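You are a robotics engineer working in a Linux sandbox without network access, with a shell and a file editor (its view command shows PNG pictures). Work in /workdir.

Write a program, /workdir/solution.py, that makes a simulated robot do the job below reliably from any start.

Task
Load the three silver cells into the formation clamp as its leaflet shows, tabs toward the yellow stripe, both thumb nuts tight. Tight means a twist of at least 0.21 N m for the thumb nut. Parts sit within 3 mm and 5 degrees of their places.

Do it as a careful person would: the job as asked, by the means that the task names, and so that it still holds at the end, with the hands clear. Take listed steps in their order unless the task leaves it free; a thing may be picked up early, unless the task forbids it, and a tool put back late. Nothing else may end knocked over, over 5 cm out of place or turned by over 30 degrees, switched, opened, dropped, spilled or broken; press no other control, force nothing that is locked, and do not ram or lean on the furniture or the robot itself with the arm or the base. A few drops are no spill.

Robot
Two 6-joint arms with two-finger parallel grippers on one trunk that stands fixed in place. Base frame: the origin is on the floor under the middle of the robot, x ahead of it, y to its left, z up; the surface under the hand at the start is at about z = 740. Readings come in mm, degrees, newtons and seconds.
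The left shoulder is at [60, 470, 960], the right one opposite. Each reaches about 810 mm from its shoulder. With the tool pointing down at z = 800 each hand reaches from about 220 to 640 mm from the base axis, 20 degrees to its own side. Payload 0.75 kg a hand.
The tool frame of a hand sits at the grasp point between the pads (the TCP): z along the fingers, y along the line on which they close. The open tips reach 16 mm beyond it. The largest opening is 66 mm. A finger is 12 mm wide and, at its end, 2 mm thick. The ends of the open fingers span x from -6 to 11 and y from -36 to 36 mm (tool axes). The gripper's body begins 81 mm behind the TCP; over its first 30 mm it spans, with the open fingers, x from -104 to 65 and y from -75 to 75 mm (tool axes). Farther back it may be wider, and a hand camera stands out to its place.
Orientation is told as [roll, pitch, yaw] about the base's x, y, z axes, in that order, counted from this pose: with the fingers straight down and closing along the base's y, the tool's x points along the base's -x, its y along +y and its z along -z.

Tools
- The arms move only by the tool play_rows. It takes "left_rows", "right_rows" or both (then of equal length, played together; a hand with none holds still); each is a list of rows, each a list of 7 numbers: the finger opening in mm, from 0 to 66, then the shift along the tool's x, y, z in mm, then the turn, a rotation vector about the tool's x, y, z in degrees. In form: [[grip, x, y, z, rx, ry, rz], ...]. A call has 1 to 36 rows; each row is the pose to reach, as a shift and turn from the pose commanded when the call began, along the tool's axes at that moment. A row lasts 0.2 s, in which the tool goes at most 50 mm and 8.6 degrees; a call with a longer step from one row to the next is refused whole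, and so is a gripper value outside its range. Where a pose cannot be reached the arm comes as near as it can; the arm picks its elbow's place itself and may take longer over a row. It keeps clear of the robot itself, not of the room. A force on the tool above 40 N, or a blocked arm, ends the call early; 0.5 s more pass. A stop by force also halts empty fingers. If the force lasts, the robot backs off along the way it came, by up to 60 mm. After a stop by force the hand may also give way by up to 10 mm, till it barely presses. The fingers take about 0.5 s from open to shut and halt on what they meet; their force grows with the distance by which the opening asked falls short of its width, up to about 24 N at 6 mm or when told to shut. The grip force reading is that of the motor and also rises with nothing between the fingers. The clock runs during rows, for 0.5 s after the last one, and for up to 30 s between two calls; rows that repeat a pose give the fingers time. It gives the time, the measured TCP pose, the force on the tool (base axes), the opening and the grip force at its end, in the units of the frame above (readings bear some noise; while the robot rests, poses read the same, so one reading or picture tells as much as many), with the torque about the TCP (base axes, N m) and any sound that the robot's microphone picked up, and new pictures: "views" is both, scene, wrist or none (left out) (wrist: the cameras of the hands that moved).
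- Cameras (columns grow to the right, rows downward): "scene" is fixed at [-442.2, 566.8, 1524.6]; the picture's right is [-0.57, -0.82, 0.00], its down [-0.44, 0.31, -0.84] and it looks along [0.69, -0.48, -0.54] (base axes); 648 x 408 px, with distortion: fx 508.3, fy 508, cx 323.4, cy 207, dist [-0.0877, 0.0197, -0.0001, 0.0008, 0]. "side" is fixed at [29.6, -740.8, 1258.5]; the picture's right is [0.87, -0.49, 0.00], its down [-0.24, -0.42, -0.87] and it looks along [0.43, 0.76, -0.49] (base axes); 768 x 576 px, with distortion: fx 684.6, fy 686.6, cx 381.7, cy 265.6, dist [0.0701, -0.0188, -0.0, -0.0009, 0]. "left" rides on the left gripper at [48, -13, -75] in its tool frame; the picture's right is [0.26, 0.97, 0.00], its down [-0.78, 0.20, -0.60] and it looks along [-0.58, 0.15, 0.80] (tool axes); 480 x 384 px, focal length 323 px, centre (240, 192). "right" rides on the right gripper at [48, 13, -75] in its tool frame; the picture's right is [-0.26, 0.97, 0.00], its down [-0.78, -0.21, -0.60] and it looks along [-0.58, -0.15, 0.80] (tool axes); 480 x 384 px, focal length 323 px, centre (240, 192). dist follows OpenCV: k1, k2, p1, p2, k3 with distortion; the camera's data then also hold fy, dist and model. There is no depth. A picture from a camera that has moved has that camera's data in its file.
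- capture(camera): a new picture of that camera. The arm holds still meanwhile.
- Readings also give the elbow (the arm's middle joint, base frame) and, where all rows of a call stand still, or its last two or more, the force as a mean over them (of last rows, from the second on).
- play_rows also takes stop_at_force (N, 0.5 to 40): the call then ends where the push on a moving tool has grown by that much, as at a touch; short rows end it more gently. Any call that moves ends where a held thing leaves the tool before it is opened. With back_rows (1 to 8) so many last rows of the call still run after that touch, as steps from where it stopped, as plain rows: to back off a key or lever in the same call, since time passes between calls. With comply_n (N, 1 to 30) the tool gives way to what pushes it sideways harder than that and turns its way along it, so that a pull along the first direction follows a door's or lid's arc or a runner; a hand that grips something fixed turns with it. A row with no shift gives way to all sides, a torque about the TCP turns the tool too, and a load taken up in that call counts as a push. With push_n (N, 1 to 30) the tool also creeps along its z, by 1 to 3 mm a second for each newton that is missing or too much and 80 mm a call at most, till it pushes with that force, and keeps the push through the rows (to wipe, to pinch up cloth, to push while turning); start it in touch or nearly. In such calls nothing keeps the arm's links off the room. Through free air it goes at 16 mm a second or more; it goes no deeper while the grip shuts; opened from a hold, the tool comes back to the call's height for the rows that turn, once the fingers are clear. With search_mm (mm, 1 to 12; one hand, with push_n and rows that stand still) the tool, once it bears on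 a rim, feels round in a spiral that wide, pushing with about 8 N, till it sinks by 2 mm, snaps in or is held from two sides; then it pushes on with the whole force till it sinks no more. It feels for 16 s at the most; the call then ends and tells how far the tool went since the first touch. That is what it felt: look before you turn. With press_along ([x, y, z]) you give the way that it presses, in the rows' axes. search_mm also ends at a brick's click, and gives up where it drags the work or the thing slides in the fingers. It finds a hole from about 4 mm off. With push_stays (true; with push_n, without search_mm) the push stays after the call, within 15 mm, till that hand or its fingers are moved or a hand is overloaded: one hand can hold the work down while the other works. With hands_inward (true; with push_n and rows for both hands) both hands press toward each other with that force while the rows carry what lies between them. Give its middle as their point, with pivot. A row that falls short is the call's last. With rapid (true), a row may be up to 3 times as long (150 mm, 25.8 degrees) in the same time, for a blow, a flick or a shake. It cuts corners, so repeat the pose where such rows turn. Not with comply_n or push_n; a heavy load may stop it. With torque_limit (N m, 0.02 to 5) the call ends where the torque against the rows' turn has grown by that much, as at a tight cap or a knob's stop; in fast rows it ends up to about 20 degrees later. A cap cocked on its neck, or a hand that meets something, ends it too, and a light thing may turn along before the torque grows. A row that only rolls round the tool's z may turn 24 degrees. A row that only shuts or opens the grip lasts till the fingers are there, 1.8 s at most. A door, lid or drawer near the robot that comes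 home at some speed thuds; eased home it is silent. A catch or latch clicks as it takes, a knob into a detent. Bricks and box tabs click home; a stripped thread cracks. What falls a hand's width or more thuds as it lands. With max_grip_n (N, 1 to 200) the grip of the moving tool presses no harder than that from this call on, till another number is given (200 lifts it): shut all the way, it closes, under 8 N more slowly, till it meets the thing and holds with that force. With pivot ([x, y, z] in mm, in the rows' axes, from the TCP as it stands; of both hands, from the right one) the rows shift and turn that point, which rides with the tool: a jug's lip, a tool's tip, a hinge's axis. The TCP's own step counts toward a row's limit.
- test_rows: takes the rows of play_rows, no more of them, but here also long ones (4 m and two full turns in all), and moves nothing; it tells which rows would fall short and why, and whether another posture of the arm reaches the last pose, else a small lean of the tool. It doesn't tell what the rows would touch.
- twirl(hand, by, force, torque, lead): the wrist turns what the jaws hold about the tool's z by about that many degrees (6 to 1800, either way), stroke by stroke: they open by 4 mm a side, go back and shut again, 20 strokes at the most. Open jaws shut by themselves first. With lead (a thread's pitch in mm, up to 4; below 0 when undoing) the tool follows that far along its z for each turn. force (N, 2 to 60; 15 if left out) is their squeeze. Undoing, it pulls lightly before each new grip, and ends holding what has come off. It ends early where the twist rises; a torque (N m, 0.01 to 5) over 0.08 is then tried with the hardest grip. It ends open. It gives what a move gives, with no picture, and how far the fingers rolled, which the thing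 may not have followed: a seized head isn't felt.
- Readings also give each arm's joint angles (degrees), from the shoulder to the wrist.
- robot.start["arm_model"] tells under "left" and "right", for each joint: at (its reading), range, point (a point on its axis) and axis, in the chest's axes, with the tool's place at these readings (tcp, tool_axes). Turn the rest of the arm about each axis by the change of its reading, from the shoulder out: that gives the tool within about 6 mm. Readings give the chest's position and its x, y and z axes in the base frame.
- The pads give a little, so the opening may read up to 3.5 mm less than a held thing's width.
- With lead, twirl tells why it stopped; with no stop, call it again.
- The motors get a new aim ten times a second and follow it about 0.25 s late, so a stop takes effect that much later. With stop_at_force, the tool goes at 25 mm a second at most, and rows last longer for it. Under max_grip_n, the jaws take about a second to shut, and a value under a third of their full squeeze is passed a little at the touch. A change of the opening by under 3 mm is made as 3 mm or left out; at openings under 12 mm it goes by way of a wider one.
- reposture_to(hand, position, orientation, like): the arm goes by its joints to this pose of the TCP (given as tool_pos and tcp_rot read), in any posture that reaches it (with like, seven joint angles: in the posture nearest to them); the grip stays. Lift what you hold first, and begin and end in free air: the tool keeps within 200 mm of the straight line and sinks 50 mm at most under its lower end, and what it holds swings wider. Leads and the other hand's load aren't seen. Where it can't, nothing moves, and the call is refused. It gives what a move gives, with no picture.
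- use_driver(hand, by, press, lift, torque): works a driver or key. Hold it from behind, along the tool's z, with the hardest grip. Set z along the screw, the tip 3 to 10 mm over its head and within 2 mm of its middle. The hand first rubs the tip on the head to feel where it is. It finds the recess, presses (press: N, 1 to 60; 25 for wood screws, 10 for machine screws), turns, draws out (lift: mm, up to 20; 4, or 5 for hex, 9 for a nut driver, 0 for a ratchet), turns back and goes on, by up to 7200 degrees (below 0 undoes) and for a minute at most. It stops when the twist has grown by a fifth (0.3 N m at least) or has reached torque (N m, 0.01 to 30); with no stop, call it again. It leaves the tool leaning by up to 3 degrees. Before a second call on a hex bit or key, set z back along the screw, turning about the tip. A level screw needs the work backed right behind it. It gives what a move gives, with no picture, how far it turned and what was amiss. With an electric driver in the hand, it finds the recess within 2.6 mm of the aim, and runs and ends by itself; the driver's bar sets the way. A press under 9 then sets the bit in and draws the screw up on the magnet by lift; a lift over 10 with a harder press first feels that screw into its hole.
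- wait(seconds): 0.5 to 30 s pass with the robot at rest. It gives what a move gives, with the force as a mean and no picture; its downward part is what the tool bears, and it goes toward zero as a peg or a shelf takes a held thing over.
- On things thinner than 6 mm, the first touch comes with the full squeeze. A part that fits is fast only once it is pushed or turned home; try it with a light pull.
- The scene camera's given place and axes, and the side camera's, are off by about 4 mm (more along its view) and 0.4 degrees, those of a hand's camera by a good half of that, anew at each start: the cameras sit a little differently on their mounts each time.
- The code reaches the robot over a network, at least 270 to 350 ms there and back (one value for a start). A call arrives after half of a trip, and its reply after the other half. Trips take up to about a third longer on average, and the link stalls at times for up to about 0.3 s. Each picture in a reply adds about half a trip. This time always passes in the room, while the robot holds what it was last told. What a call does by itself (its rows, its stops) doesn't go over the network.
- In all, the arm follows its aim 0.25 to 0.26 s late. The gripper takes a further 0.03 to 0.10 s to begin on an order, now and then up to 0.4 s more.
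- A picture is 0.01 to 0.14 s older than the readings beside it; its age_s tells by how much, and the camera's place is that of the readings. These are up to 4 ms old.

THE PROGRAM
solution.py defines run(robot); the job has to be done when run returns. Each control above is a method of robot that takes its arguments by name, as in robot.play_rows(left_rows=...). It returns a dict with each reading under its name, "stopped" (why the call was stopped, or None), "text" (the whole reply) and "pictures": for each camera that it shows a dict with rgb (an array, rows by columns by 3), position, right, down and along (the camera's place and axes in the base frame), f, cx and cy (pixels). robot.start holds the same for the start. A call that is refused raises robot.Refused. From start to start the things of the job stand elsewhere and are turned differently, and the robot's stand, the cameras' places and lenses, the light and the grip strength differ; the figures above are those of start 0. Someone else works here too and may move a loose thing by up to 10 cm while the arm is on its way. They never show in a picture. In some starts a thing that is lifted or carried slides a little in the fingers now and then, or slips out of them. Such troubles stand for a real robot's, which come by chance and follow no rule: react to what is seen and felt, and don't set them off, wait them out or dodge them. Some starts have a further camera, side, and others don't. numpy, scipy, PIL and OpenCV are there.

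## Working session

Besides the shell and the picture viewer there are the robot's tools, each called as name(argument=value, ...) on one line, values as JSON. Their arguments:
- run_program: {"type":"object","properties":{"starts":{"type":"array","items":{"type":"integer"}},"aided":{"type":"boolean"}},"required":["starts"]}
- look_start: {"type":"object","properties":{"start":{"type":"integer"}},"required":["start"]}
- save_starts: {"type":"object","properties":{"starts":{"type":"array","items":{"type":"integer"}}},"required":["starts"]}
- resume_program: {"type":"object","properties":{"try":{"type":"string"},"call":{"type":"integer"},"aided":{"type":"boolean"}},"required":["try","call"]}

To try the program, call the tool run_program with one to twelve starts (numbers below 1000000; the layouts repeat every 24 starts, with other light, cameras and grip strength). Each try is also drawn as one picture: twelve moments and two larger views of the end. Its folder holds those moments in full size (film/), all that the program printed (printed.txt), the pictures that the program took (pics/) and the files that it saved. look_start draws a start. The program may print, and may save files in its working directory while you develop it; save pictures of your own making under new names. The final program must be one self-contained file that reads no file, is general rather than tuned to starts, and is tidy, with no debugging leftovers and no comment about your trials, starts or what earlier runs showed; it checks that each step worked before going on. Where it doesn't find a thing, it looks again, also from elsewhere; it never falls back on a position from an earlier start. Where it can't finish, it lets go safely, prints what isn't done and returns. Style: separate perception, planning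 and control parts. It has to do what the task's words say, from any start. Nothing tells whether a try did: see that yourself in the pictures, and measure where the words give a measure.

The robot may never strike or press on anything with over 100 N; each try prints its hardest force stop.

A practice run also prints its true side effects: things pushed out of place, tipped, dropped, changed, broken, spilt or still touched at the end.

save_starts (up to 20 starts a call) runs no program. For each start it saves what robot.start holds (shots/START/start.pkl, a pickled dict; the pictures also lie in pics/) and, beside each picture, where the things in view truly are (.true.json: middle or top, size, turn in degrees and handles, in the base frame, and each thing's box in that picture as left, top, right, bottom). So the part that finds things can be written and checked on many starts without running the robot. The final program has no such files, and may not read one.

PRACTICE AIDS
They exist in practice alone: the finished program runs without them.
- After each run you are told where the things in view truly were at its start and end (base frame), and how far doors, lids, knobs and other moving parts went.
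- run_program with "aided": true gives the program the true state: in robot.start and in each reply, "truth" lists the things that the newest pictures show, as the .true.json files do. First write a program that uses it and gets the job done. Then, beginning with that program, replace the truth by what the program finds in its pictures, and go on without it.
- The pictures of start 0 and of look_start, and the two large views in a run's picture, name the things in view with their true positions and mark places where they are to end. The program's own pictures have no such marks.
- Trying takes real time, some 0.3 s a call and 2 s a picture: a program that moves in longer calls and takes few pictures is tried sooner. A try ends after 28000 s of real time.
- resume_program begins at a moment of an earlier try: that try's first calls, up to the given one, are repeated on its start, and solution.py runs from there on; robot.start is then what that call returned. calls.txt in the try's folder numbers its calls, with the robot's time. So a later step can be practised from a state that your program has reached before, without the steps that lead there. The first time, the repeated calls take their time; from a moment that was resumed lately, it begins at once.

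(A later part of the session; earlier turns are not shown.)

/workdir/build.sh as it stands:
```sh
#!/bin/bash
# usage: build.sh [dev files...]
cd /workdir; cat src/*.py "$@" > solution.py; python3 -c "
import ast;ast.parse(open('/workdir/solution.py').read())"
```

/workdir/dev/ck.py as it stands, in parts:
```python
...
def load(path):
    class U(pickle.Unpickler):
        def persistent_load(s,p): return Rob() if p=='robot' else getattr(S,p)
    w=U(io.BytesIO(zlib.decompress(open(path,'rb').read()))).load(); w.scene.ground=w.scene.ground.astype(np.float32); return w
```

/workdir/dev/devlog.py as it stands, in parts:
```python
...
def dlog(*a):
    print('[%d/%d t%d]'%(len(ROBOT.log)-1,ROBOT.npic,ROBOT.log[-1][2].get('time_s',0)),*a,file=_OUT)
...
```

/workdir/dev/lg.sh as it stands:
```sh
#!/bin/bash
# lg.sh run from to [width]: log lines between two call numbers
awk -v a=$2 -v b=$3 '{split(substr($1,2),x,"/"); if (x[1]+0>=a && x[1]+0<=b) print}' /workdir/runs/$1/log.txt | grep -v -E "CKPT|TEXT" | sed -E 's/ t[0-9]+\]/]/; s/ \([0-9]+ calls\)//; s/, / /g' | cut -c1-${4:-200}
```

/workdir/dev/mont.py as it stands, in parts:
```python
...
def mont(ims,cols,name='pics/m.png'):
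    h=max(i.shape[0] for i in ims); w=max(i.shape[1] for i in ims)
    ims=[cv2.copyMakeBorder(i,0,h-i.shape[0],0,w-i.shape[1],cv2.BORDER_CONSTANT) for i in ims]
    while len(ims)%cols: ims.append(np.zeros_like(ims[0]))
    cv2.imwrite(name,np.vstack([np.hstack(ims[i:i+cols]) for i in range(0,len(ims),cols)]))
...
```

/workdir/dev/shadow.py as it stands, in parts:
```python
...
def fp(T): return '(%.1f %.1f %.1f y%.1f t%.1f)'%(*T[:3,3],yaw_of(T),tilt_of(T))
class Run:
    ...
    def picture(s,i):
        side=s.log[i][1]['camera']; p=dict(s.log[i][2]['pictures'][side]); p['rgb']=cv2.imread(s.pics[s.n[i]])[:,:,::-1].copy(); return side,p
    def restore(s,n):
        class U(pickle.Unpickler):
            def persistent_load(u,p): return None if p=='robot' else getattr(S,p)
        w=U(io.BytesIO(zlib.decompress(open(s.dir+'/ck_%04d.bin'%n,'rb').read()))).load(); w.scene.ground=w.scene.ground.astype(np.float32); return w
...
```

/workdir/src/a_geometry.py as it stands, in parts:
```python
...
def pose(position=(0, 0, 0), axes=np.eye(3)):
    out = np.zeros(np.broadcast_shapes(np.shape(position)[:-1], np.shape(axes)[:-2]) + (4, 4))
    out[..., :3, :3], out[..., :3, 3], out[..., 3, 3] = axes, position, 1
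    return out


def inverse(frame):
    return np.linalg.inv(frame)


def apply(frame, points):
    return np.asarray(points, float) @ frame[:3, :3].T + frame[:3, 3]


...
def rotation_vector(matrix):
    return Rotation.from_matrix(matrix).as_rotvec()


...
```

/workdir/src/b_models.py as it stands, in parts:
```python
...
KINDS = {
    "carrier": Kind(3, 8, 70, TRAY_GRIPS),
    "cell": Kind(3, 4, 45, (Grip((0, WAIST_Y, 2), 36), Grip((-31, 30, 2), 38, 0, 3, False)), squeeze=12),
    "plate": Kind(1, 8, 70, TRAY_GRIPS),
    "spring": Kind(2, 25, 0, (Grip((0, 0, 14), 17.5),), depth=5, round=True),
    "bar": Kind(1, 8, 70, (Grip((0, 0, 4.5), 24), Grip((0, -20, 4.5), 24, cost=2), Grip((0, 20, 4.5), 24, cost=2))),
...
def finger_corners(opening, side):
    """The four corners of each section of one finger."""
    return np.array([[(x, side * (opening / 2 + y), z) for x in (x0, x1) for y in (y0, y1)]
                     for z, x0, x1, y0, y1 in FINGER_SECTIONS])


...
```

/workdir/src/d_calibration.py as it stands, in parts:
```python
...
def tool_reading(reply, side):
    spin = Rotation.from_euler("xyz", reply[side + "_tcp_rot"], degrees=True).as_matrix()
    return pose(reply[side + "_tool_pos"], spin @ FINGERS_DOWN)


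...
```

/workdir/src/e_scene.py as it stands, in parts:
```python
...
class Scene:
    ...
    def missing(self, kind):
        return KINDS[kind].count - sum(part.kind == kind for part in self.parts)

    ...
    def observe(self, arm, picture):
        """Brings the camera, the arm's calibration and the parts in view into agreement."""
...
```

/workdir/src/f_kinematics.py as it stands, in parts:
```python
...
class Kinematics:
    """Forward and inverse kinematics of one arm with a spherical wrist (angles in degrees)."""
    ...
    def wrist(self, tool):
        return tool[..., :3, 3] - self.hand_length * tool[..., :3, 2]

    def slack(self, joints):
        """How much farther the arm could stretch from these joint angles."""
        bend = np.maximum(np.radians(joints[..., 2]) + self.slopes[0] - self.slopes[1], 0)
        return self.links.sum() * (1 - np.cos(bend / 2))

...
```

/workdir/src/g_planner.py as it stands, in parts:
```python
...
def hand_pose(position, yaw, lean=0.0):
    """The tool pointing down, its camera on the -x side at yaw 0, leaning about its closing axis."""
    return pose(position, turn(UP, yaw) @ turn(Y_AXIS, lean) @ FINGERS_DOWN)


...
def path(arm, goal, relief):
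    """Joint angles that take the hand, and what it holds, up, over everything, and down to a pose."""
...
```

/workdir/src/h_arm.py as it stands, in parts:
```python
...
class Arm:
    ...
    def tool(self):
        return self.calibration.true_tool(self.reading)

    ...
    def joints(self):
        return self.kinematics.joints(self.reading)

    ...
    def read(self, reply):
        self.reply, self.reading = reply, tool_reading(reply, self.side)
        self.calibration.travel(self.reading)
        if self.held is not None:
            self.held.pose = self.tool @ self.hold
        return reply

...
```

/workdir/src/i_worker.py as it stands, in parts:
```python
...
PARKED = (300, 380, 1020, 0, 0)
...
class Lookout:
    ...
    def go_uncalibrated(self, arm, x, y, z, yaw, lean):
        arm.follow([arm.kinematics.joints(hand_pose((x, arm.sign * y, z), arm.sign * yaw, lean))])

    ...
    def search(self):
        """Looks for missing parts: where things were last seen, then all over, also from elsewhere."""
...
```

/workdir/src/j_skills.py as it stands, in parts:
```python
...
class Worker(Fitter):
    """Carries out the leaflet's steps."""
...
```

```bash
cd /workdir && mkdir -p bak/s5 && cp src/*.py bak/s5/ && cat > dev/exp19.py <<'E'
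def run(robot):
    w=Worker(robot); out=[]
    for a in w.arms: w.go_uncalibrated(a,*PARKED)
    arm=w.arms[0]; K=arm.kinematics; rng=np.random.default_rng(0); n=0
    for trial in range(4000):
        y=rng.uniform(-380,150); z=rng.uniform(750,960); yaw=rng.uniform(-180,180); lean=rng.uniform(-35,40)
        tools=[hand_pose((x,y,z),yaw,lean) for x in np.linspace(440,150,30)]
        J=K.joints(np.array(tools)); lo,hi=K.limits.T
        ok=((J>lo+2)&(J<hi-2)).all(1)&(K.slack(J)>5)&(J[:,4]>10)
        if not ok[:18].all() or np.abs(np.diff(J,axis=0))[:17].max()>20: continue
        m=30 if ok.all() else np.argmin(ok)
        cur=K.tool(arm.command); mid=[K.tool(arm.command+(J[0]-arm.command)*s) for s in (.2,.4,.6,.8)]
        steps=[inverse(cur)@T for T in mid+tools[:m]]
        rows=[[66.,*s[:3,3].tolist(),*np.degrees(rotation_vector(s[:3,:3])).tolist()] for s in steps]
        try: r=robot.test_rows(right_rows=rows)
        except robot.Refused as e: dlog('REF',e); continue
        out.append((np.array(tools[:m]),r['text'])); n+=1
        if n>=160: break
    _pickle.dump(out,open('probe.pkl','wb'))
E
./build.sh dev/exp19.py dev/devlog.py && python3 dev/body.py | head -40
```

```text
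hits
27 139 l hand [174 229 861] tool [-104  -18 -140] wrist [246 214 958] elbow [ 157  336 1217] [ 54  21 128 -52  23 -77]
27 424 r hand [156  54 975] tool [  30   35 -230] wrist [203  73 954] elbow [ 133 -194 1070] [ 75  58  55 -30  86  -7]
27 431 r hand [142 -79 982] tool [  30  -33 -230] wrist [191 -94 966] elbow [ 126 -281 1191] [  71   30  109  -65   21 -150]
27 441 r hand [141  72 984] tool [ -27   35 -230] wrist [187  46 977] elbow [ 123 -213 1114] [ 76  49  69 -31  67  -6]
27 451 r hand [146  84 980] tool [ -27   35 -230] wrist [191  55 976] elbow [ 125 -208 1104] [ 76  51  65 -29  77  -8]
27 457 r hand [161  68 978] tool [  30   35 -230] wrist [208  82 953] elbow [ 135 -190 1057] [ 75  60  50 -28  94  -9]
29 428 r hand [ 137 -204  879] tool [-100   24 -140] wrist [ 207 -215  975] elbow [ 130 -348 1232] [ 60  16 133 -37  48 -55]
32 38 l hand [175 198 862] tool [-104   16 -140] wrist [252 214 954] elbow [ 162  334 1214] [ 53  23 127 -45  23 -87]
32 220 r hand [169  41 859] tool [-104  -18 -140] wrist [235  54 960] elbow [ 149 -205 1084] [  72   55   60  -25   47 -123]
32 416 l hand [165  56 872] tool [-100   24 -140] wrist [235  15 960] elbow [ 149  239 1140] [  69   43   84  -10   37 -152]
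34 211 l hand [123 249 880] tool [-104  -18 -140] wrist [205 237 969] elbow [ 131  356 1234] [ 58  15 137 -40  24 -82]
ok, nearest
34 213 l hand [122 254 922] tool [-104  -18 -140] wrist [ 205  239 1009] [ 58   7 137 -30  31 -95]
34 210 l hand [123 250 881] tool [-104  -18 -140] wrist [205 238 969] [ 58  15 137 -40  24 -82]
34 205 l hand [123 252 909] tool [-104  -18 -140] wrist [206 240 996] [ 58   9 137 -32  29 -91]
30 765 r hand [ 132 -362 1096] tool [ 65  25 -97] wrist [ 200 -352 1199] [ 40 -33 132   0  81  11]
29 342 r hand [ 132 -316  925] tool [-104  -18 -140] wrist [ 188 -326 1032] [ 49 -10 152 -61  26 -85]
29 341 r hand [ 133 -314  877] tool [-104  -18 -140] wrist [ 189 -323  984] [ 49   2 153 -92  22 -51]
27 433 r hand [ 136  -81 1025] tool [  30  -33 -230] wrist [ 185  -95 1009] [  72   23  109  -49   25 -168]
34 215 l hand [137 253 925] tool [-104  -18 -140] wrist [ 230  241 1001] [  53   10  134  -14   30 -112]
29 432 r hand [ 137 -204  879] tool [-100   24 -140] wrist [ 206 -214  975] [ 60  16 133 -37  47 -55]
34 217 l hand [138 253 896] tool [-104  -18 -140] wrist [231 242 974] [  53   15  135  -20   25 -106]
29 433 r hand [ 139 -201  924] tool [-100   24 -140] wrist [ 207 -212 1021] [ 60   8 131 -33  56 -60]
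30 770 l hand [ 140  -23 1044] tool [ 65  25 -72] wrist [ 211  -12 1171] [ 73  31  62   1  86 101]
27 448 r hand [140  71 983] tool [ -27   35 -230] wrist [186  45 976] [ 76  48  69 -31  67  -5]
34 225 l hand [141 253 911] tool [-104  -18 -140] wrist [234 243 988] [  53   12  135  -16   27 -109]
27 428 r hand [142 -78 982] tool [  30  -33 -230] wrist [191 -93 966] [  71   30  109  -65   21 -150]
27 429 r hand [142 -79 982] tool [  30  -33 -230] wrist [191 -94 966] [  71   30  109  -65   21 -151]
27 449 r hand [ 142   71 1009] tool [ -27   35 -230] wrist [ 189   45 1003] [ 76  46  68 -30  71  -8]
27 438 r hand [146  76 983] tool [ -27   35 -230] wrist [191  50 976] [ 76  50  67 -29  69  -8]
27 452 r hand [146  84 980] tool [ -27   35 -230] wrist [191  55 976] [ 76  51  64 -29  77  -8]
27 453 r hand [ 146   33 1028] tool [  30   35 -230] wrist [ 191   58 1007] [ 76  48  63 -29  82 -10]
30 709 l hand [ 149  198 1099] tool [ 65  25 -97] wrist [ 218  213 1201] [ 59 -10 112   1  76  88]
30 694 r hand [ 153 -189 1065] tool [ 65  25 -97] wrist [ 221 -180 1168] [ 61  -2 111   0  72  32]
```

run_program(starts=[12])

```text
start 12: the program ran to its end; ended at 70 s after 162 calls; force stops 0; side effects: none; picture: runs/032_start12/film.png
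truly, at the start (base frame, mm): cell carrier middle [307.0, 135.0, 754.0], turned -90.0 degrees; bare pouch cell middle [296.0, -255.0, 758.0], turned -90.0 degrees; cell carrier middle [415.0, 135.0, 754.0], turned -90.0 degrees; bare pouch cell middle [404.0, -255.0, 758.0], turned -90.0 degrees; cell carrier middle [571.0, 157.0, 754.0], turned -84.0 degrees; bare pouch cell middle [512.0, -255.0, 758.0], turned -90.0 degrees; pressure plate middle [576.0, -104.0, 752.0], turned -88.0 degrees; die spring middle [231.0, -85.0, 752.0], turned -167.0 degrees; die spring middle [594.0, -313.0, 752.0], turned 149.0 degrees; bridge bar middle [290.0, -80.0, 752.0], turned -90.0 degrees; thumb nut middle [397.0, -386.0, 755.0], turned 31.0 degrees; thumb nut middle [496.0, -375.0, 755.0], turned 163.0 degrees; clamp base middle [421.0, -80.0, 800.0], turned -90.0 degrees; clamp kit board middle [415.0, -80.0, 748.0], turned -90.0 degrees; knurled nut middle [542.0, 400.0, 795.0], turned -90.0 degrees; stop bar middle [593.0, 400.0, 836.0], turned -90.0 degrees
truly, at the end (base frame, mm): cell carrier middle [307.0, 135.0, 754.0], turned -90.0 degrees; bare pouch cell middle [296.0, -255.0, 758.0], turned -90.0 degrees; cell carrier middle [415.0, 135.0, 754.0], turned -90.0 degrees; bare pouch cell middle [404.0, -255.0, 758.0], turned -90.0 degrees; cell carrier middle [571.0, 157.0, 754.0], turned -84.0 degrees; bare pouch cell middle [512.0, -255.0, 758.0], turned -90.0 degrees; pressure plate middle [576.0, -104.0, 752.0], turned -88.0 degrees; die spring middle [231.0, -85.0, 752.0], turned -167.0 degrees; die spring middle [594.0, -313.0, 752.0], turned 149.0 degrees; bridge bar middle [290.0, -80.0, 752.0], turned -90.0 degrees; thumb nut middle [397.0,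 -386.0, 755.0], turned 31.0 degrees; thumb nut middle [496.0, -375.0, 755.0], turned 163.0 degrees; work t-shirt middle [434.0, -544.0, 786.0], its own corners (two of the hem, then the upper outer ends) [[392.0, -641.0, 742.0], [410.0, -610.0, 741.0], [473.0, -641.0, 770.0], [460.0, -639.0, 744.0]], the middle of its top edge [456.0, -485.0, 819.0], 12% lying open; knurled nut middle [542.0, 400.0, 795.0], turned -90.0 degrees; stop bar middle [593.0, 400.0, 836.0], turned -90.0 degrees; keeper plate middle [560.0, 400.0, 784.0], turned -90.0 degrees
cpu 1
```

```bash
cd /workdir && python3 - <<'E'
import pickle,numpy as np,re,collections
P=pickle.load(open('/workdir/runs/032_start12/probe.pkl','rb'))
print(len(P)); 
for t,x in P[:4]: print(len(t),repr(x[:500]))
print(collections.Counter(re.sub(r'[-0-9.]+','N',l)[:140] for t,x in P for l in x.split('\n')).most_common(12))
E
```

```text
160
30 'every row is in reach'
30 "right hand would fall short: row 26, 27, 28, 29, 30, 31, 32, 33, 34 (row 26: the arm would meet the robot's body; short by 9.0 mm and 0.0 degrees; no clear posture reaches the last pose from here)"
30 "right hand would fall short: row 29, 30, 31, 32, 33, 34 (row 29: the arm would meet the robot's body; short by 7.0 mm and 0.0 degrees; no clear posture reaches the last pose from here)"
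30 'every row is in reach'
[('every row is in reach', 72), ("right hand would fall short: row N, N, N, N, N, N (row N: the arm would meet the robot's body; short by N mm and N degrees; no clear posture", 13), ("right hand would fall short: row N, N, N, N, N, N, N, N, N (row N: the arm would meet the robot's body; short by N mm and N degrees; no clea", 12), ("right hand would fall short: row N, N, N, N, N, N, N, N (row N: the arm would meet the robot's body; short by N mm and N degrees; no clear p", 12), ("right hand would fall short: row N, N, N, N, N, N, N (row N: the arm would meet the robot's body; short by N mm and N degrees; no clear post", 12), ('right hand would fall short: row N, N, N, N, N, N, N, N, N, N, N, N, N, N, N, N, N, N, N, N, N, N, N, N, N, N, N, N, N, N (row N: joint N at', 10), ("right hand would fall short: row N, N, N, N, N (row N: the arm would meet the robot's body; short by N mm and N degrees; no clear posture re", 10), ("right hand would fall short: row N, N, N, N, N, N, N, N, N, N (row N: the arm would meet the robot's body; short by N mm and N degrees; no c", 6), ("right hand would fall short: row N, N, N, N, N, N, N, N, N, N, N (row N: the arm would meet the robot's body; short by N mm and N degrees; n", 4), ("right hand would fall short: row N, N, N (row N: the arm would meet the robot's body; short by N mm and N degrees; no clear posture reaches ", 2), ("right hand would fall short: row N, N (row N: the arm would meet the robot's body; short by N mm and N degrees; no clear posture reaches the", 1), ("right hand would fall short: row N, N, N, N, N, N, N, N, N, N, N, N, N, N, N (row N: the arm would meet the robot's body; short by N mm and ", 1)]
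```

```bash
cd /workdir && ./build.sh && cat > dev/t_body.py <<'E'
import pickle,numpy as np,re,sys
sys.path.insert(0,'/workdir'); import solution as S
P=pickle.load(open('/workdir/runs/032_start12/probe.pkl','rb'))
L=pickle.load(open('/workdir/runs/032_start12/calls.pkl','rb')); K=S.Kinematics(L[0][2],'right')
hits=[];oks=[]
for T,x in P:
    m=re.search(r"\(row (\d+): the arm would meet the robot's body; short by ([0-9.]+)",x)
    if m and int(m[1])>5:
        i=int(m[1])-5; hits.append(S.pose((float(m[2]),0,0))@T[i]); oks+=list(T[:i])
    elif 'every' in x: oks+=list(T)
print(len(hits),len(oks))
rows=[]
for T in hits:
    Q=S.apply(T,S.BODY_SKIN); p=Q[Q[:,0].argmin()]; w=K.wrist(T); j=K.joints(T)
    rows.append((p[1],p.round().astype(int).tolist(),S.apply(S.inverse(T),p).round().astype(int).tolist(),w.round().astype(int).tolist()))
for r in sorted(rows)[::2]: print(*r[1:])
pickle.dump((hits,oks),open('/tmp/body.pkl','wb'))
E
python3 dev/t_body.py
```

```text
77 3826
[42, -431, 1081] [30, 35, -230] [96, -430, 1071]
[163, -416, 887] [-16, -75, -110] [238, -435, 977]
[29, -376, 1034] [-104, 16, -140] [123, -372, 1109]
[160, -358, 877] [65, -20, -97] [216, -366, 987]
[108, -337, 976] [-16, -75, -110] [162, -395, 1063]
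[172, -331, 859] [22, 75, -80] [261, -324, 970]
[154, -324, 906] [-100, 24, -92] [251, -391, 997]
[127, -320, 918] [65, 25, -97] [190, -337, 1024]
[112, -304, 957] [-104, 16, -140] [213, -335, 1018]
[168, -292, 878] [-104, 16, -140] [254, -292, 963]
[138, -288, 946] [22, 75, -110] [198, -333, 1038]
[178, -281, 852] [-16, -75, -110] [238, -331, 941]
[178, -275, 849] [22, 75, -80] [259, -203, 942]
[163, -259, 895] [22, 75, -80] [255, -238, 1002]
[175, -235, 863] [22, 75, -110] [246, -263, 954]
[115, -219, 935] [-104, 16, -92] [232, -247, 1026]
[175, -217, 841] [-104, 16, -140] [229, -203, 948]
[159, -214, 899] [22, 75, -110] [219, -260, 991]
[161, -213, 882] [22, 75, -80] [238, -202, 1001]
[191, -197, 937] [65, -20, -72] [322, -187, 997]
[70, -188, 1030] [30, 35, -230] [118, -211, 1016]
[141, -176, 871] [-104, 16, -92] [267, -217, 943]
[158, -173, 910] [-16, -75, -110] [231, -193, 1001]
[108, -154, 918] [-104, 16, -92] [226, -155, 1011]
[180, -142, 831] [22, 75, -80] [257, -68, 925]
[169, -127, 871] [-100, 24, -140] [232, -153, 968]
[175, -121, 906] [65, 25, -72] [296, -125, 986]
[184, -115, 851] [22, 75, -80] [298, -104, 937]
[97, -105, 893] [-104, 16, -140] [193, -99, 967]
[144, -102, 914] [-104, 16, -92] [273, -145, 979]
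[146, -97, 918] [17, -75, -80] [222, -165, 1018]
[157, -74, 980] [-100, 24, -92] [284, -138, 1027]
[179, -72, 848] [-22, 75, -80] [262, -134, 946]
[158, -35, 895] [-16, -75, -110] [225, -79, 982]
[155, -27, 927] [22, 75, -110] [233, -25, 1017]
[86, -18, 1037] [30, 35, -230] [138, -26, 1023]
[140, -15, 955] [30, -33, -230] [193, -16, 944]
[160, -3, 893] [17, -75, -80] [243, -67, 988]
[163, 13, 899] [-16, -75, -110] [238, -8, 988]
```

```bash
cd /workdir && cat > dev/t_body2.py <<'E'
import pickle,numpy as np,sys,itertools
sys.path.insert(0,'/workdir'); import solution as S
hits,oks=map(np.array,pickle.load(open('/tmp/body.pkl','rb')))
import glob
ex=[]
for f in sorted(glob.glob('/workdir/runs/031_*/calls.pkl')):
    L=pickle.load(open(f,'rb'))
    for n,kw,r in L:
        if n=='play_rows' and 'body' in r.get('text',''):
            ex.append(S.tool_reading(r,'right' if 'right_rows' in kw else 'left'))
hits=np.concatenate([hits,ex])
C=[np.array(list(itertools.product(*b.T))) for b in S.HAND_BOXES]
def pts(T,c): return c@T[:,:3,:3].transpose(0,2,1)+T[:,None,:3,3]
near=oks[(oks[:,0,3]<300)&(oks[:,2,3]<880)]
res=[]
for b in (0,.1,.2,.3,.4,.5):
  for zt in (920,960,1000,1100):
   for inner in (0,15,30,45):
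    for arm in (0,15,30):
      def clear(T):
        out=[]
        for k,c in enumerate(C):
            P=pts(T,c); v=(P[...,0]+b*(np.minimum(P[...,2],zt)-860)+.5*np.maximum(np.abs(P[...,1])-340,0)).min(1)
            out.append(v+(inner if k in(2,3) else -arm if k==4 else 0))
        return np.min(out,0)
      a=np.sort(clear(hits))[-2]; res.append(((clear(near)<a+3).mean(),b,zt,inner,arm,a,np.sort(clear(hits))[-1],np.median(clear(hits))))
for r in sorted(res)[:8]: print(np.round(r,2))
print(len(near)); print([np.round(r,2).tolist() for r in sorted(res) if r[3]==0 and r[4]==0][:3])
E
python3 dev/t_body2.py
```

```text
[6.7000e-01 0.0000e+00 9.2000e+02 3.0000e+01 3.0000e+01 1.9077e+02
 1.9585e+02 1.4895e+02]
[6.7000e-01 0.0000e+00 9.6000e+02 3.0000e+01 3.0000e+01 1.9077e+02
 1.9585e+02 1.4895e+02]
[6.7000e-01 0.0000e+00 1.0000e+03 3.0000e+01 3.0000e+01 1.9077e+02
 1.9585e+02 1.4895e+02]
[6.7000e-01 0.0000e+00 1.1000e+03 3.0000e+01 3.0000e+01 1.9077e+02
 1.9585e+02 1.4895e+02]
[6.7000e-01 0.0000e+00 9.2000e+02 1.5000e+01 0.0000e+00 1.9077e+02
 1.9585e+02 1.5468e+02]
[6.7000e-01 0.0000e+00 9.6000e+02 1.5000e+01 0.0000e+00 1.9077e+02
 1.9585e+02 1.5468e+02]
[6.7000e-01 0.0000e+00 1.0000e+03 1.5000e+01 0.0000e+00 1.9077e+02
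 1.9585e+02 1.5468e+02]
[6.7000e-01 0.0000e+00 1.1000e+03 1.5000e+01 0.0000e+00 1.9077e+02
 1.9585e+02 1.5468e+02]
724
[[0.69, 0.0, 920.0, 0.0, 0.0, 190.77, 195.85, 149.56], [0.69, 0.0, 960.0, 0.0, 0.0, 190.77, 195.85, 149.56], [0.69, 0.0, 1000.0, 0.0, 0.0, 190.77, 195.85, 149.56]]
```

```bash
cd /workdir && cat > dev/t_body3.py <<'E'
import pickle,numpy as np,sys,itertools,glob
from scipy.optimize import least_squares
sys.path.insert(0,'/workdir'); import solution as S
np.set_printoptions(suppress=True,precision=1,linewidth=160)
hits,oks=map(np.array,pickle.load(open('/tmp/body.pkl','rb')))
ex=[]
for f in sorted(glob.glob('/workdir/runs/031_*/calls.pkl')):
    for n,kw,r in pickle.load(open(f,'rb')):
        if n=='play_rows' and 'body' in r.get('text',''): ex.append(S.tool_reading(r,'right' if 'right_rows' in kw else 'left'))
hits=np.concatenate([hits,ex]); hits=hits[hits[:,1,3]>-375]; oks=oks[(oks[:,0,3]<330)&(oks[:,1,3]>-375)]
def clear(T,p):
    sp=p[4:].reshape(-1,4); P=sp[:,:3]@T[:,:3,:3].transpose(0,2,1)+T[:,None,:3,3]
    def box(x,z): 
        a,b=P[...,0]-x,P[...,2]-z; return np.hypot(np.maximum(a,0),np.maximum(b,0))+np.minimum(np.maximum(a,b),0)
    return (np.minimum(box(p[0],p[1]),box(p[2],p[3]))-sp[:,3]).min(1)
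best=[]
rng=np.random.default_rng(0)
for t in range(25):
    s0=np.array([[0,55,-95,25],[0,-55,-95,25],[48,0,-80,30],[-75,0,-115,25],[0,0,-190,45]],float)
    p0=np.r_[150+rng.normal()*10,860+rng.normal()*30,110+rng.normal()*25,1000+rng.normal()*40,(s0+rng.normal(size=s0.shape)*6).ravel()]
    r=least_squares(lambda p:np.r_[clear(hits,p),np.minimum(clear(oks,p),0),(p[4:]-s0.ravel())*.03],p0,loss='soft_l1',f_scale=3,max_nfev=60)
    best.append((r.cost,r.x))
for c,p in sorted(best,key=lambda b:b[0])[:3]:
    h=clear(hits,p); print(round(c),p[:4]); print(p[4:].reshape(-1,4)); print(np.percentile(h,[0,5,25,50,75,95,100]),(clear(oks,p)<10).mean())
E
python3 dev/t_body3.py
```

```text
786 [ 133.5  814.5 -122.1 1031.5]
[[  11.4   31.9  -77.2   91. ]
 [   2.   -35.   -22.7   71.8]
 [   0.2   36.5  -17.2   67.1]
 [ -47.4    1.5 -191.4  136.6]
 [  52.5   66.  -222.4  134.8]]
[-19.5  -3.1  -1.1   0.3   2.8  14.8  28.8] 0.07719298245614035
906 [146.8 820.4 -31.  975.4]
[[  10.    31.9  -73.2   76.6]
 [  -1.6  -31.7  -31.4   63.8]
 [   2.    37.5   -0.4   47.1]
 [-112.4   13.5 -120.3   35. ]
 [  34.9   40.1 -183.3  106.1]]
[-11.6  -3.7  -1.1   0.1   3.7  16.3  33.3] 0.07568922305764411
975 [ 161.1  825.7  -11.8 1027.5]
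[[   6.2   32.5  -59.7   59.8]
 [  -5.9  -38.2  -85.1   59.4]
 [  -0.2  -22.8   -6.1   43.5]
 [-103.1    6.9 -115.3   29.7]
 [  45.1   42.4 -201.4   55.1]]
[-9.7 -6.  -1.4  1.2  3.8 15.2 33.3] 0.07117794486215538
```

```bash
cd /workdir && cat > dev/t_body4.py <<'E'
exec(open('dev/t_body3.py').read().split('def clear')[0])
C=np.vstack([np.array(list(itertools.product(*b.T))) for b in S.HAND_BOXES]+[S.finger_corners(66,s).reshape(-1,3) for s in(-1,1)])
def pts(T): return C@T[:,:3,:3].transpose(0,2,1)+T[:,None,:3,3]
Ph,Po=pts(hits),pts(oks); res=[]
low=oks[:,2,3]<860
for X in range(60,181,10):
  for Z in range(780,961,10):
    def cl(P):
        a,b=P[...,0]-X,P[...,2]-Z; return (np.hypot(np.maximum(a,0),np.maximum(b,0))+np.minimum(np.maximum(a,b),0)).min(1)
    h=cl(Ph); m=np.percentile(h,85); res.append(((cl(Po[low])<m).mean(),X,Z,m,np.median(h),h.max()))
for r in sorted(res)[:5]: print(np.round(r,2).tolist())
_,X,Z,m,_,_=sorted(res)[0]
h=cl(Ph)
for i in np.argsort(-h)[:16]:
    T=hits[i]; k=np.argmin(Ph[i][:,0]); print(round(h[i]),'tcp',T[:3,3].round(),'wrist',(T[:3,3]-190*T[:3,2]).round(),'z',T[:3,2].round(2).tolist(),'nearest',Ph[i][k].round(),C[k])
E
python3 dev/t_body4.py
```

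```text
[0.09, 170.0, 820.0, 19.72, 15.05, 97.91]
[0.09, 180.0, 830.0, 8.11, 3.97, 87.63]
[0.1, 160.0, 810.0, 33.0, 27.8, 109.01]
[0.1, 130.0, 810.0, 57.07, 54.28, 117.57]
[0.1, 160.0, 820.0, 27.61, 23.99, 99.15]
98 tcp [ 173. -372.  931.] wrist [  60. -359. 1084.] z [0.59, -0.07, -0.8] nearest [   4. -376.  981.] [-104.   24. -140.]
66 tcp [ 178. -359.  904.] wrist [ 100. -426. 1063.] z [0.41, 0.36, -0.84] nearest [  42. -431. 1081.] [  30.   35. -230.]
50 tcp [ 204. -315.  885.] wrist [ 164. -391. 1054.] z [0.21, 0.4, -0.89] nearest [ 105. -341.  973.] [ -22.  -75. -110.]
41 tcp [ 254. -374.  851.] wrist [ 206. -480. 1001.] z [0.25, 0.56, -0.79] nearest [ 151. -420.  925.] [ -22.  -75. -110.]
33 tcp [ 205. -372.  868.] wrist [ 179. -440. 1044.] z [0.14, 0.36, -0.92] nearest [ 113. -403.  962.] [ -22.  -75. -110.]
25 tcp [ 204. -188.  838.] wrist [ 122. -210. 1008.] z [0.43, 0.12, -0.89] nearest [  70. -188. 1030.] [  30.   35. -230.]
23 tcp [326. 210. 775.] wrist [249. 214. 949.] z [0.4, -0.02, -0.92] nearest [174. 234. 861.] [-104.  -24. -140.]
22 tcp [322. 212. 768.] wrist [255. 214. 945.] z [0.35, -0.01, -0.94] nearest [175. 191. 862.] [-104.   24. -140.]
22 tcp [255. -56. 765.] wrist [254. -83. 954.] z [0.0, 0.14, -0.99] nearest [179. -92. 871.] [ -22.  -75. -110.]
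22 tcp [211.  19. 842.] wrist [ 142.  -24. 1014.] z [0.37, 0.23, -0.9] nearest [  86.  -18. 1037.] [  30.   35. -230.]
22 tcp [ 225. -311.  827.] wrist [ 185. -274. 1009.] z [0.21, -0.2, -0.96] nearest [ 132. -272. 1039.] [  30.  -35. -230.]
21 tcp [ 340. -209.  783.] wrist [ 234. -204.  940.] z [0.56, -0.03, -0.83] nearest [ 175. -224.  841.] [-104.   24. -140.]
20 tcp [207. -81. 852.] wrist [ 280. -135. 1019.] z [-0.38, 0.28, -0.88] nearest [155. -72. 982.] [-104.   24.  -92.]
20 tcp [ 214. -336.  818.] wrist [ 213. -335. 1008.] z [0.01, -0.0, -1.0] nearest [ 109. -311.  957.] [-104.   24. -140.]
20 tcp [285. -19. 807.] wrist [196. -90. 959.] z [0.47, 0.37, -0.8] nearest [140. -79. 981.] [  30.  -35. -230.]
20 tcp [176.   0. 852.] wrist [ 101.    0. 1026.] z [0.39, -0.0, -0.92] nearest [ 25. -23. 939.] [-104.   24. -140.]
```

```bash
cd /workdir && for s in 26 27 28 30 31 32 34 35; do echo "== $s"; grep -n -E "screw \(60, 15\)" runs/031_start$s/log.txt | cut -d: -f1 | while read n; do sed -n "$((n-5)),$((n+2))p" runs/031_start$s/log.txt | grep -E "look|screw|glide|STOPPED" | sed -E 's/ t[0-9]+\]/]/; s/corr.*nut\(/nut(/; s/ \([0-9]+ calls\)//; s/stopped in row//' | cut -c1-75 | tail -4 | tr '\n' ' '; echo; done; done | cut -c1-330; dev/lg.sh 031_start30 636 658 400 | sed -E 's/(bas|car|cel|pla|spr|bar)\([^)]*\)//g; s/(boa|bas|pla|car|cel|spr) [0-9]+\/[0-9]+ //g' | cut -c1-170
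```

```text
== 26
[551/187] look r (1 72 113) nut(1.8 72.1 109.9 y-15.2 t0.4) [553/188] look r (3 74 102) nut(3.0 74.5 98.4 y-15.2 t0.9) [554/188] screw (60, 15)[0.25] -> 60 False tips [0.6, 0.2, 2.8] tw=0.15 ope [555/188] glide [-0.9, -0.1, -4.1] [-0.2, 0.4, -0.1] 
[765/223] look r (2 -69 111) nut(3.1 73.5 93.0 y0.2 t0.3) pla(2.8 2.4 51.8  [767/224] look r (3 -68 102) nut(3.1 73.5 92.9 y0.2 t0.4) pla(2.7 2.4 51.6  [768/224] screw (60, 15)[0.25] -> 59 False tips [-0.5, 0.7, 3.5] tw=0.20 op [769/224] glide [-2.9, -0.7, -3.9] [-0.2, 0.8, -0.1] 
== 27
[548/181] look l (3 69 103) nut(1.4 69.8 98.7 y-105.1 t0.5) [549/181] screw (60, 15)[0.25] -> 60 False tips [-0.4, -2.7, 3.7] tw=0.14 o [550/181] glide [-0.1, -0.0, -3.9] [0.0, 0.0, 0.0] 
[774/221] look r (-1 -67 106) nut(1.1 -70.9 98.9 y-150.2 t0.6) [775/221] screw (60, 15)[0.25] -> 60 False tips [2.4, 3.9, 5.8] tw=0.13 ope [776/221] glide [-1.9, -0.5, -4.0] [-0.3, 0.5, 0.1] 
== 28
[512/173] look r (1 74 116) nut(0.9 72.4 111.9 y-14.7 t0.6) [515/174] look r (-0 74 102) nut(0.1 72.0 98.1 y-14.6 t0.2) [516/174] screw (60, 15)[0.25] -> 59 False tips [2.0, 0.0, 3.0] tw=0.18 ope [517/174] glide [-0.2, -0.2, -3.8] [-0.1, 0.1, 0.3] 
[744/210] look r (3 -71 107) nut(0.3 70.6 93.1 y-0.0 t0.4) [746/211] look r (1 -70 102) nut(0.5 70.7 93.1 y-0.0 t0.4) [747/211] screw (60, 15)[0.25] -> 58 False tips [-0.9, 0.1, 2.9] tw=0.17 op [748/211] glide [-0.2, -0.1, -3.8] [0.0, 0.1, 1.0] 
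== 30
[466/157] look r (0 70 114) nut(0.5 70.0 109.9 y-15.2 t0.2) [468/158] look r (-0 70 102) nut(0.4 70.3 98.1 y-15.0 t0.5) [469/158] screw (60, 15)[0.25] -> 60 False tips [-0.8, -0.6, 3.6] tw=0.03 o [470/158] glide [-0.2, -0.1, -3.9] [-0.1, 0.3, 0.0] 
[650/189] look r (4 -70 109) nut(3.2 -69.6 102.2 y90.0 t0.5) [652/190] look r (4 -71 109) nut(2.8 -70.2 102.2 y90.2 t1.0) [653/190] screw (60, 15)[0.25] -> 60 False tips [4.3, -4.5, 6.6] tw=0.13 op [654/190] glide [2.1, -2.4, -4.0] [-0.2, -0.2, -0.2] 
== 31
[638/213] look r (1 73 116) nut(0.6 71.6 112.0 y-14.4 t0.3) [641/214] look r (-0 72 102) nut(0.0 71.2 98.9 y-15.3 t0.5) [642/214] screw (60, 15)[0.25] -> 61 False tips [0.8, -0.1, 2.6] tw=0.10 op [643/214] glide [-2.6, 0.5, -3.8] [-0.2, 0.4, -0.0] 
[890/253] look r (4 -68 117) nut(3.1 -67.2 112.6 y91.1 t4.8) [894/254] look r (2 -68 104) nut(1.1 -67.7 98.4 y91.2 t1.1) [895/254] screw (60, 15)[0.25] -> 60 False tips [0.6, -1.0, 5.6] tw=0.09 op [896/254] glide [-0.8, -0.2, -3.4] [-0.1, 0.3, -0.1] 
== 32
[955/322] look l (3 70 106) nut(0.8 70.9 100.3 y-105.1 t14.6) [957/323] look l (1 71 102) nut(0.4 71.5 98.2 y-103.9 t0.3) [958/323] screw (60, 15)[0.25] -> 60 False tips [-1.0, -1.4, 3.9] tw=0.01 o [959/323] glide [-0.1, 0.1, -3.9] [-0.1, -0.1, 0.4] 
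== 34
[523/175] look l (2 71 112) nut(0.6 71.6 110.4 y-104.9 t0.2) [526/176] look l (1 70 101) nut(0.9 70.3 98.4 y-105.5 t0.6) pla(0.1 0.1 51. [527/176] screw (60, 15)[0.25] -> 60 False tips [-0.6, -0.6, 1.8] tw=0.06 o [528/176] glide [-0.2, 0.4, -3.6] [0.5, 0.2, -0.0] 
== 35
[710/249] look l (4 68 115) nut(2.4 68.5 111.7 y-105.7 t0.5) [713/250] look l (3 70 102) nut(1.7 70.7 98.5 y-105.3 t0.3) [714/250] screw (60, 15)[0.25] -> 60 False tips [-0.6, -1.8, 3.3] tw=0.06 o [715/250] glide [-0.5, 0.3, -3.9] [0.3, 0.2, -0.1] 
[919/285] look r (1 -69 114) nut(1.0 -69.6 109.0 y-15.1 t0.7) [921/286] look r (1 -68 103) nut(1.4 -68.3 98.1 y-14.1 t0.7) [922/286] screw (60, 15)[0.25] -> 60 False tips [0.0, -0.5, 4.8] tw=0.09 op [923/286] glide [-0.3, -0.1, -3.8] [-0.0, 0.1, -0.0] 
[636/184] look r (17 -316 55) corr 0.0 -0.4 -0.4 nut 82/93 | 
[637/184] glide [1.6 -0.1 1.1] [-0.1 -0.3 -0.3]
[638/185] look r (14 -314 23) corr -0.0 -0.1 0.6 nut 84/93 | 
[638/185] align True [0.9 0.6 2.2] [-0.6 -0.6 0.1]
[639/185] glide [-1.0 -0.3 -1.6] [-0.4 0.0 0.2]
[640/185] sink [0.1 0.2 0.1] [-0.0 -0.3 -0.2] z=4.5 F=[0.4 0.1 3.0]
[641/185] set_grip (0 200) -> 28.3 f=30.6
[642/185] glide [-0.6 -0.8 1.7] [-0.0 -0.1 -0.2]
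[643/186]   held 55/70 change [-0.2 -0.5 0.5] [0.4 -0.2 0.0] open 28.3
[643/186] look r (12 -315 34) corr 0.0 -0.0 0.0 nut 55/70 | nut(12.1 -315.9 29.1 y-135.2 t0.3)
[646/187]   held 62/69 change [0.1 0.2 1.2] [-0.2 0.6 -0.0] open 28.3
[646/187] look r (-7 -72 125) corr -1.1 -1.2 -0.3 bar 78/98 nut 62/69 |     nut(-7.9 -71.5 118.4 y89.1 t0.5)
[647/187] glide [0.3 -0.1 -1.2] [-0.1 0.0 -0.1]
[648/188]   held 62/70 change [-0.2 -0.0 0.2] [-0.1 -0.3 -0.0] open 28.3
[648/188] look r (-0 -71 116) corr -0.2 -0.2 0.0 bar 67/76 nut 62/70 |     nut(-1.1 -71.1 109.6 y89.6 t0.3)
[648/188] align True [-0.4 -0.1 0.6] [-0.2 0.3 -0.1]
[649/188] feel [4.2 1.6 4.2] [0.5 -0.3 0.2] z=102.2 F=[6.2 4.7 7.6]
[650/189]   held 61/70 change [-0.0 -0.0 0.1] [-0.1 -0.1 0.0] open 28.3
[650/189] look r (4 -70 109) corr -0.3 -0.2 0.0 bar 52/59 nut 61/70 |     nut(3.2 -69.6 102.2 y90.0 t0.5)
[652/190]   held 62/70 change [-0.1 0.0 -0.0] [-0.0 -0.6 0.0] open 28.3
[652/190] look r (4 -71 109) corr 0.0 -0.1 -0.1 bar 49/58 nut 62/70 |     nut(2.8 -70.2 102.2 y90.2 t1.0)
[653/190] screw (60 15)[0.25] -> 60 False tips [4.3 -4.5 6.6] tw=0.13 open 28.3
[654/190] glide [2.1 -2.4 -4.0] [-0.2 -0.2 -0.2]
[656/190] set_grip (44.0,) -> 44.2 f=0.0
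[657/190] glide [0.3 -4.2 -12.8] [-1.1 0.5 0.1]
[658/191] look r (10 -82 127) corr -0.4 -0.8 0.6 bar 114/115 nut 92/93 nut 22/93 |    nut(-0.2 69.9 93.2 y0.6 t0.3)
[658/191] !!! SETBACK a nut is not on its post
```

```bash
cd /workdir && cat > dev/survey_views.py <<'E'
"""Survey views of logged runs, with the calibration reached at the first checkpoint."""
import sys,glob,os; sys.path.insert(0,'/workdir/dev')
from shadow import *
def survey(run):
    R=Run(run); n=int(sorted(glob.glob(R.dir+'/ck_*.bin'))[0][-8:-4]); w=R.restore(n); views=[]
    for i in range(1,n+1):
        nm,kw,res=R.log[i]
        if nm=='capture':
            side,p=R.picture(i); arm=[x for x in w.arms if x.side==side][0]
            v=w.scene.observe(arm,p); v.side=side; v.high=arm.tool[2,3]>235; views.append(v)
        else:
            for arm in w.arms:
                if arm.side+'_rows' in kw: arm.read(res)
    return w,[v for v in views if not v.high]
if __name__=='__main__':
    from mont import mont
    ims=[]
    for s in sys.argv[1:]:
        w,V=survey('031_start'+s); print(s,len(V),[(k,w.scene.missing(k)) for k in KINDS if w.scene.missing(k)],[fp(p.pose) for p in w.scene.parts if KINDS[p.kind].round])
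        ims+=[cv2.resize(V[k].rgb[:,:,::-1].astype(np.uint8),None,fx=.62,fy=.62,interpolation=cv2.INTER_AREA) for k in (0,1,2,3,4)]
    mont(ims,5,'/workdir/pics/m.png')
E
python3 dev/survey_views.py 24 32 34 30
```

```text
24 9 [] ['(-223.2 -32.5 0.5 y87.7 t90.0)', '(-83.2 -387.9 -8.9 y-8.0 t0.1)', '(144.3 -257.6 -0.2 y-5.9 t0.1)', '(34.6 -324.3 -7.8 y-55.5 t38.0)']
32 11 [('nut', 1)] ['(-206.1 -4.2 -9.0 y6.0 t0.2)', '(97.0 -308.2 -0.4 y-58.3 t0.3)', '(158.8 -213.1 0.8 y91.5 t90.0)']
34 9 [] ['(-205.2 -230.9 -8.6 y-21.0 t0.2)', '(-134.8 -302.9 -0.8 y-18.5 t0.1)', '(48.9 -291.4 -0.4 y-72.0 t0.2)', '(-66.0 -321.6 -2.2 y0.8 t47.3)']
30 9 [] ['(-87.2 -2.1 -1.5 y-10.4 t0.1)', '(4.0 -268.8 -0.8 y0.7 t0.2)', '(-130.2 -306.8 -1.0 y-61.5 t0.2)', '(12.9 -314.9 -0.7 y-81.6 t0.2)']
```

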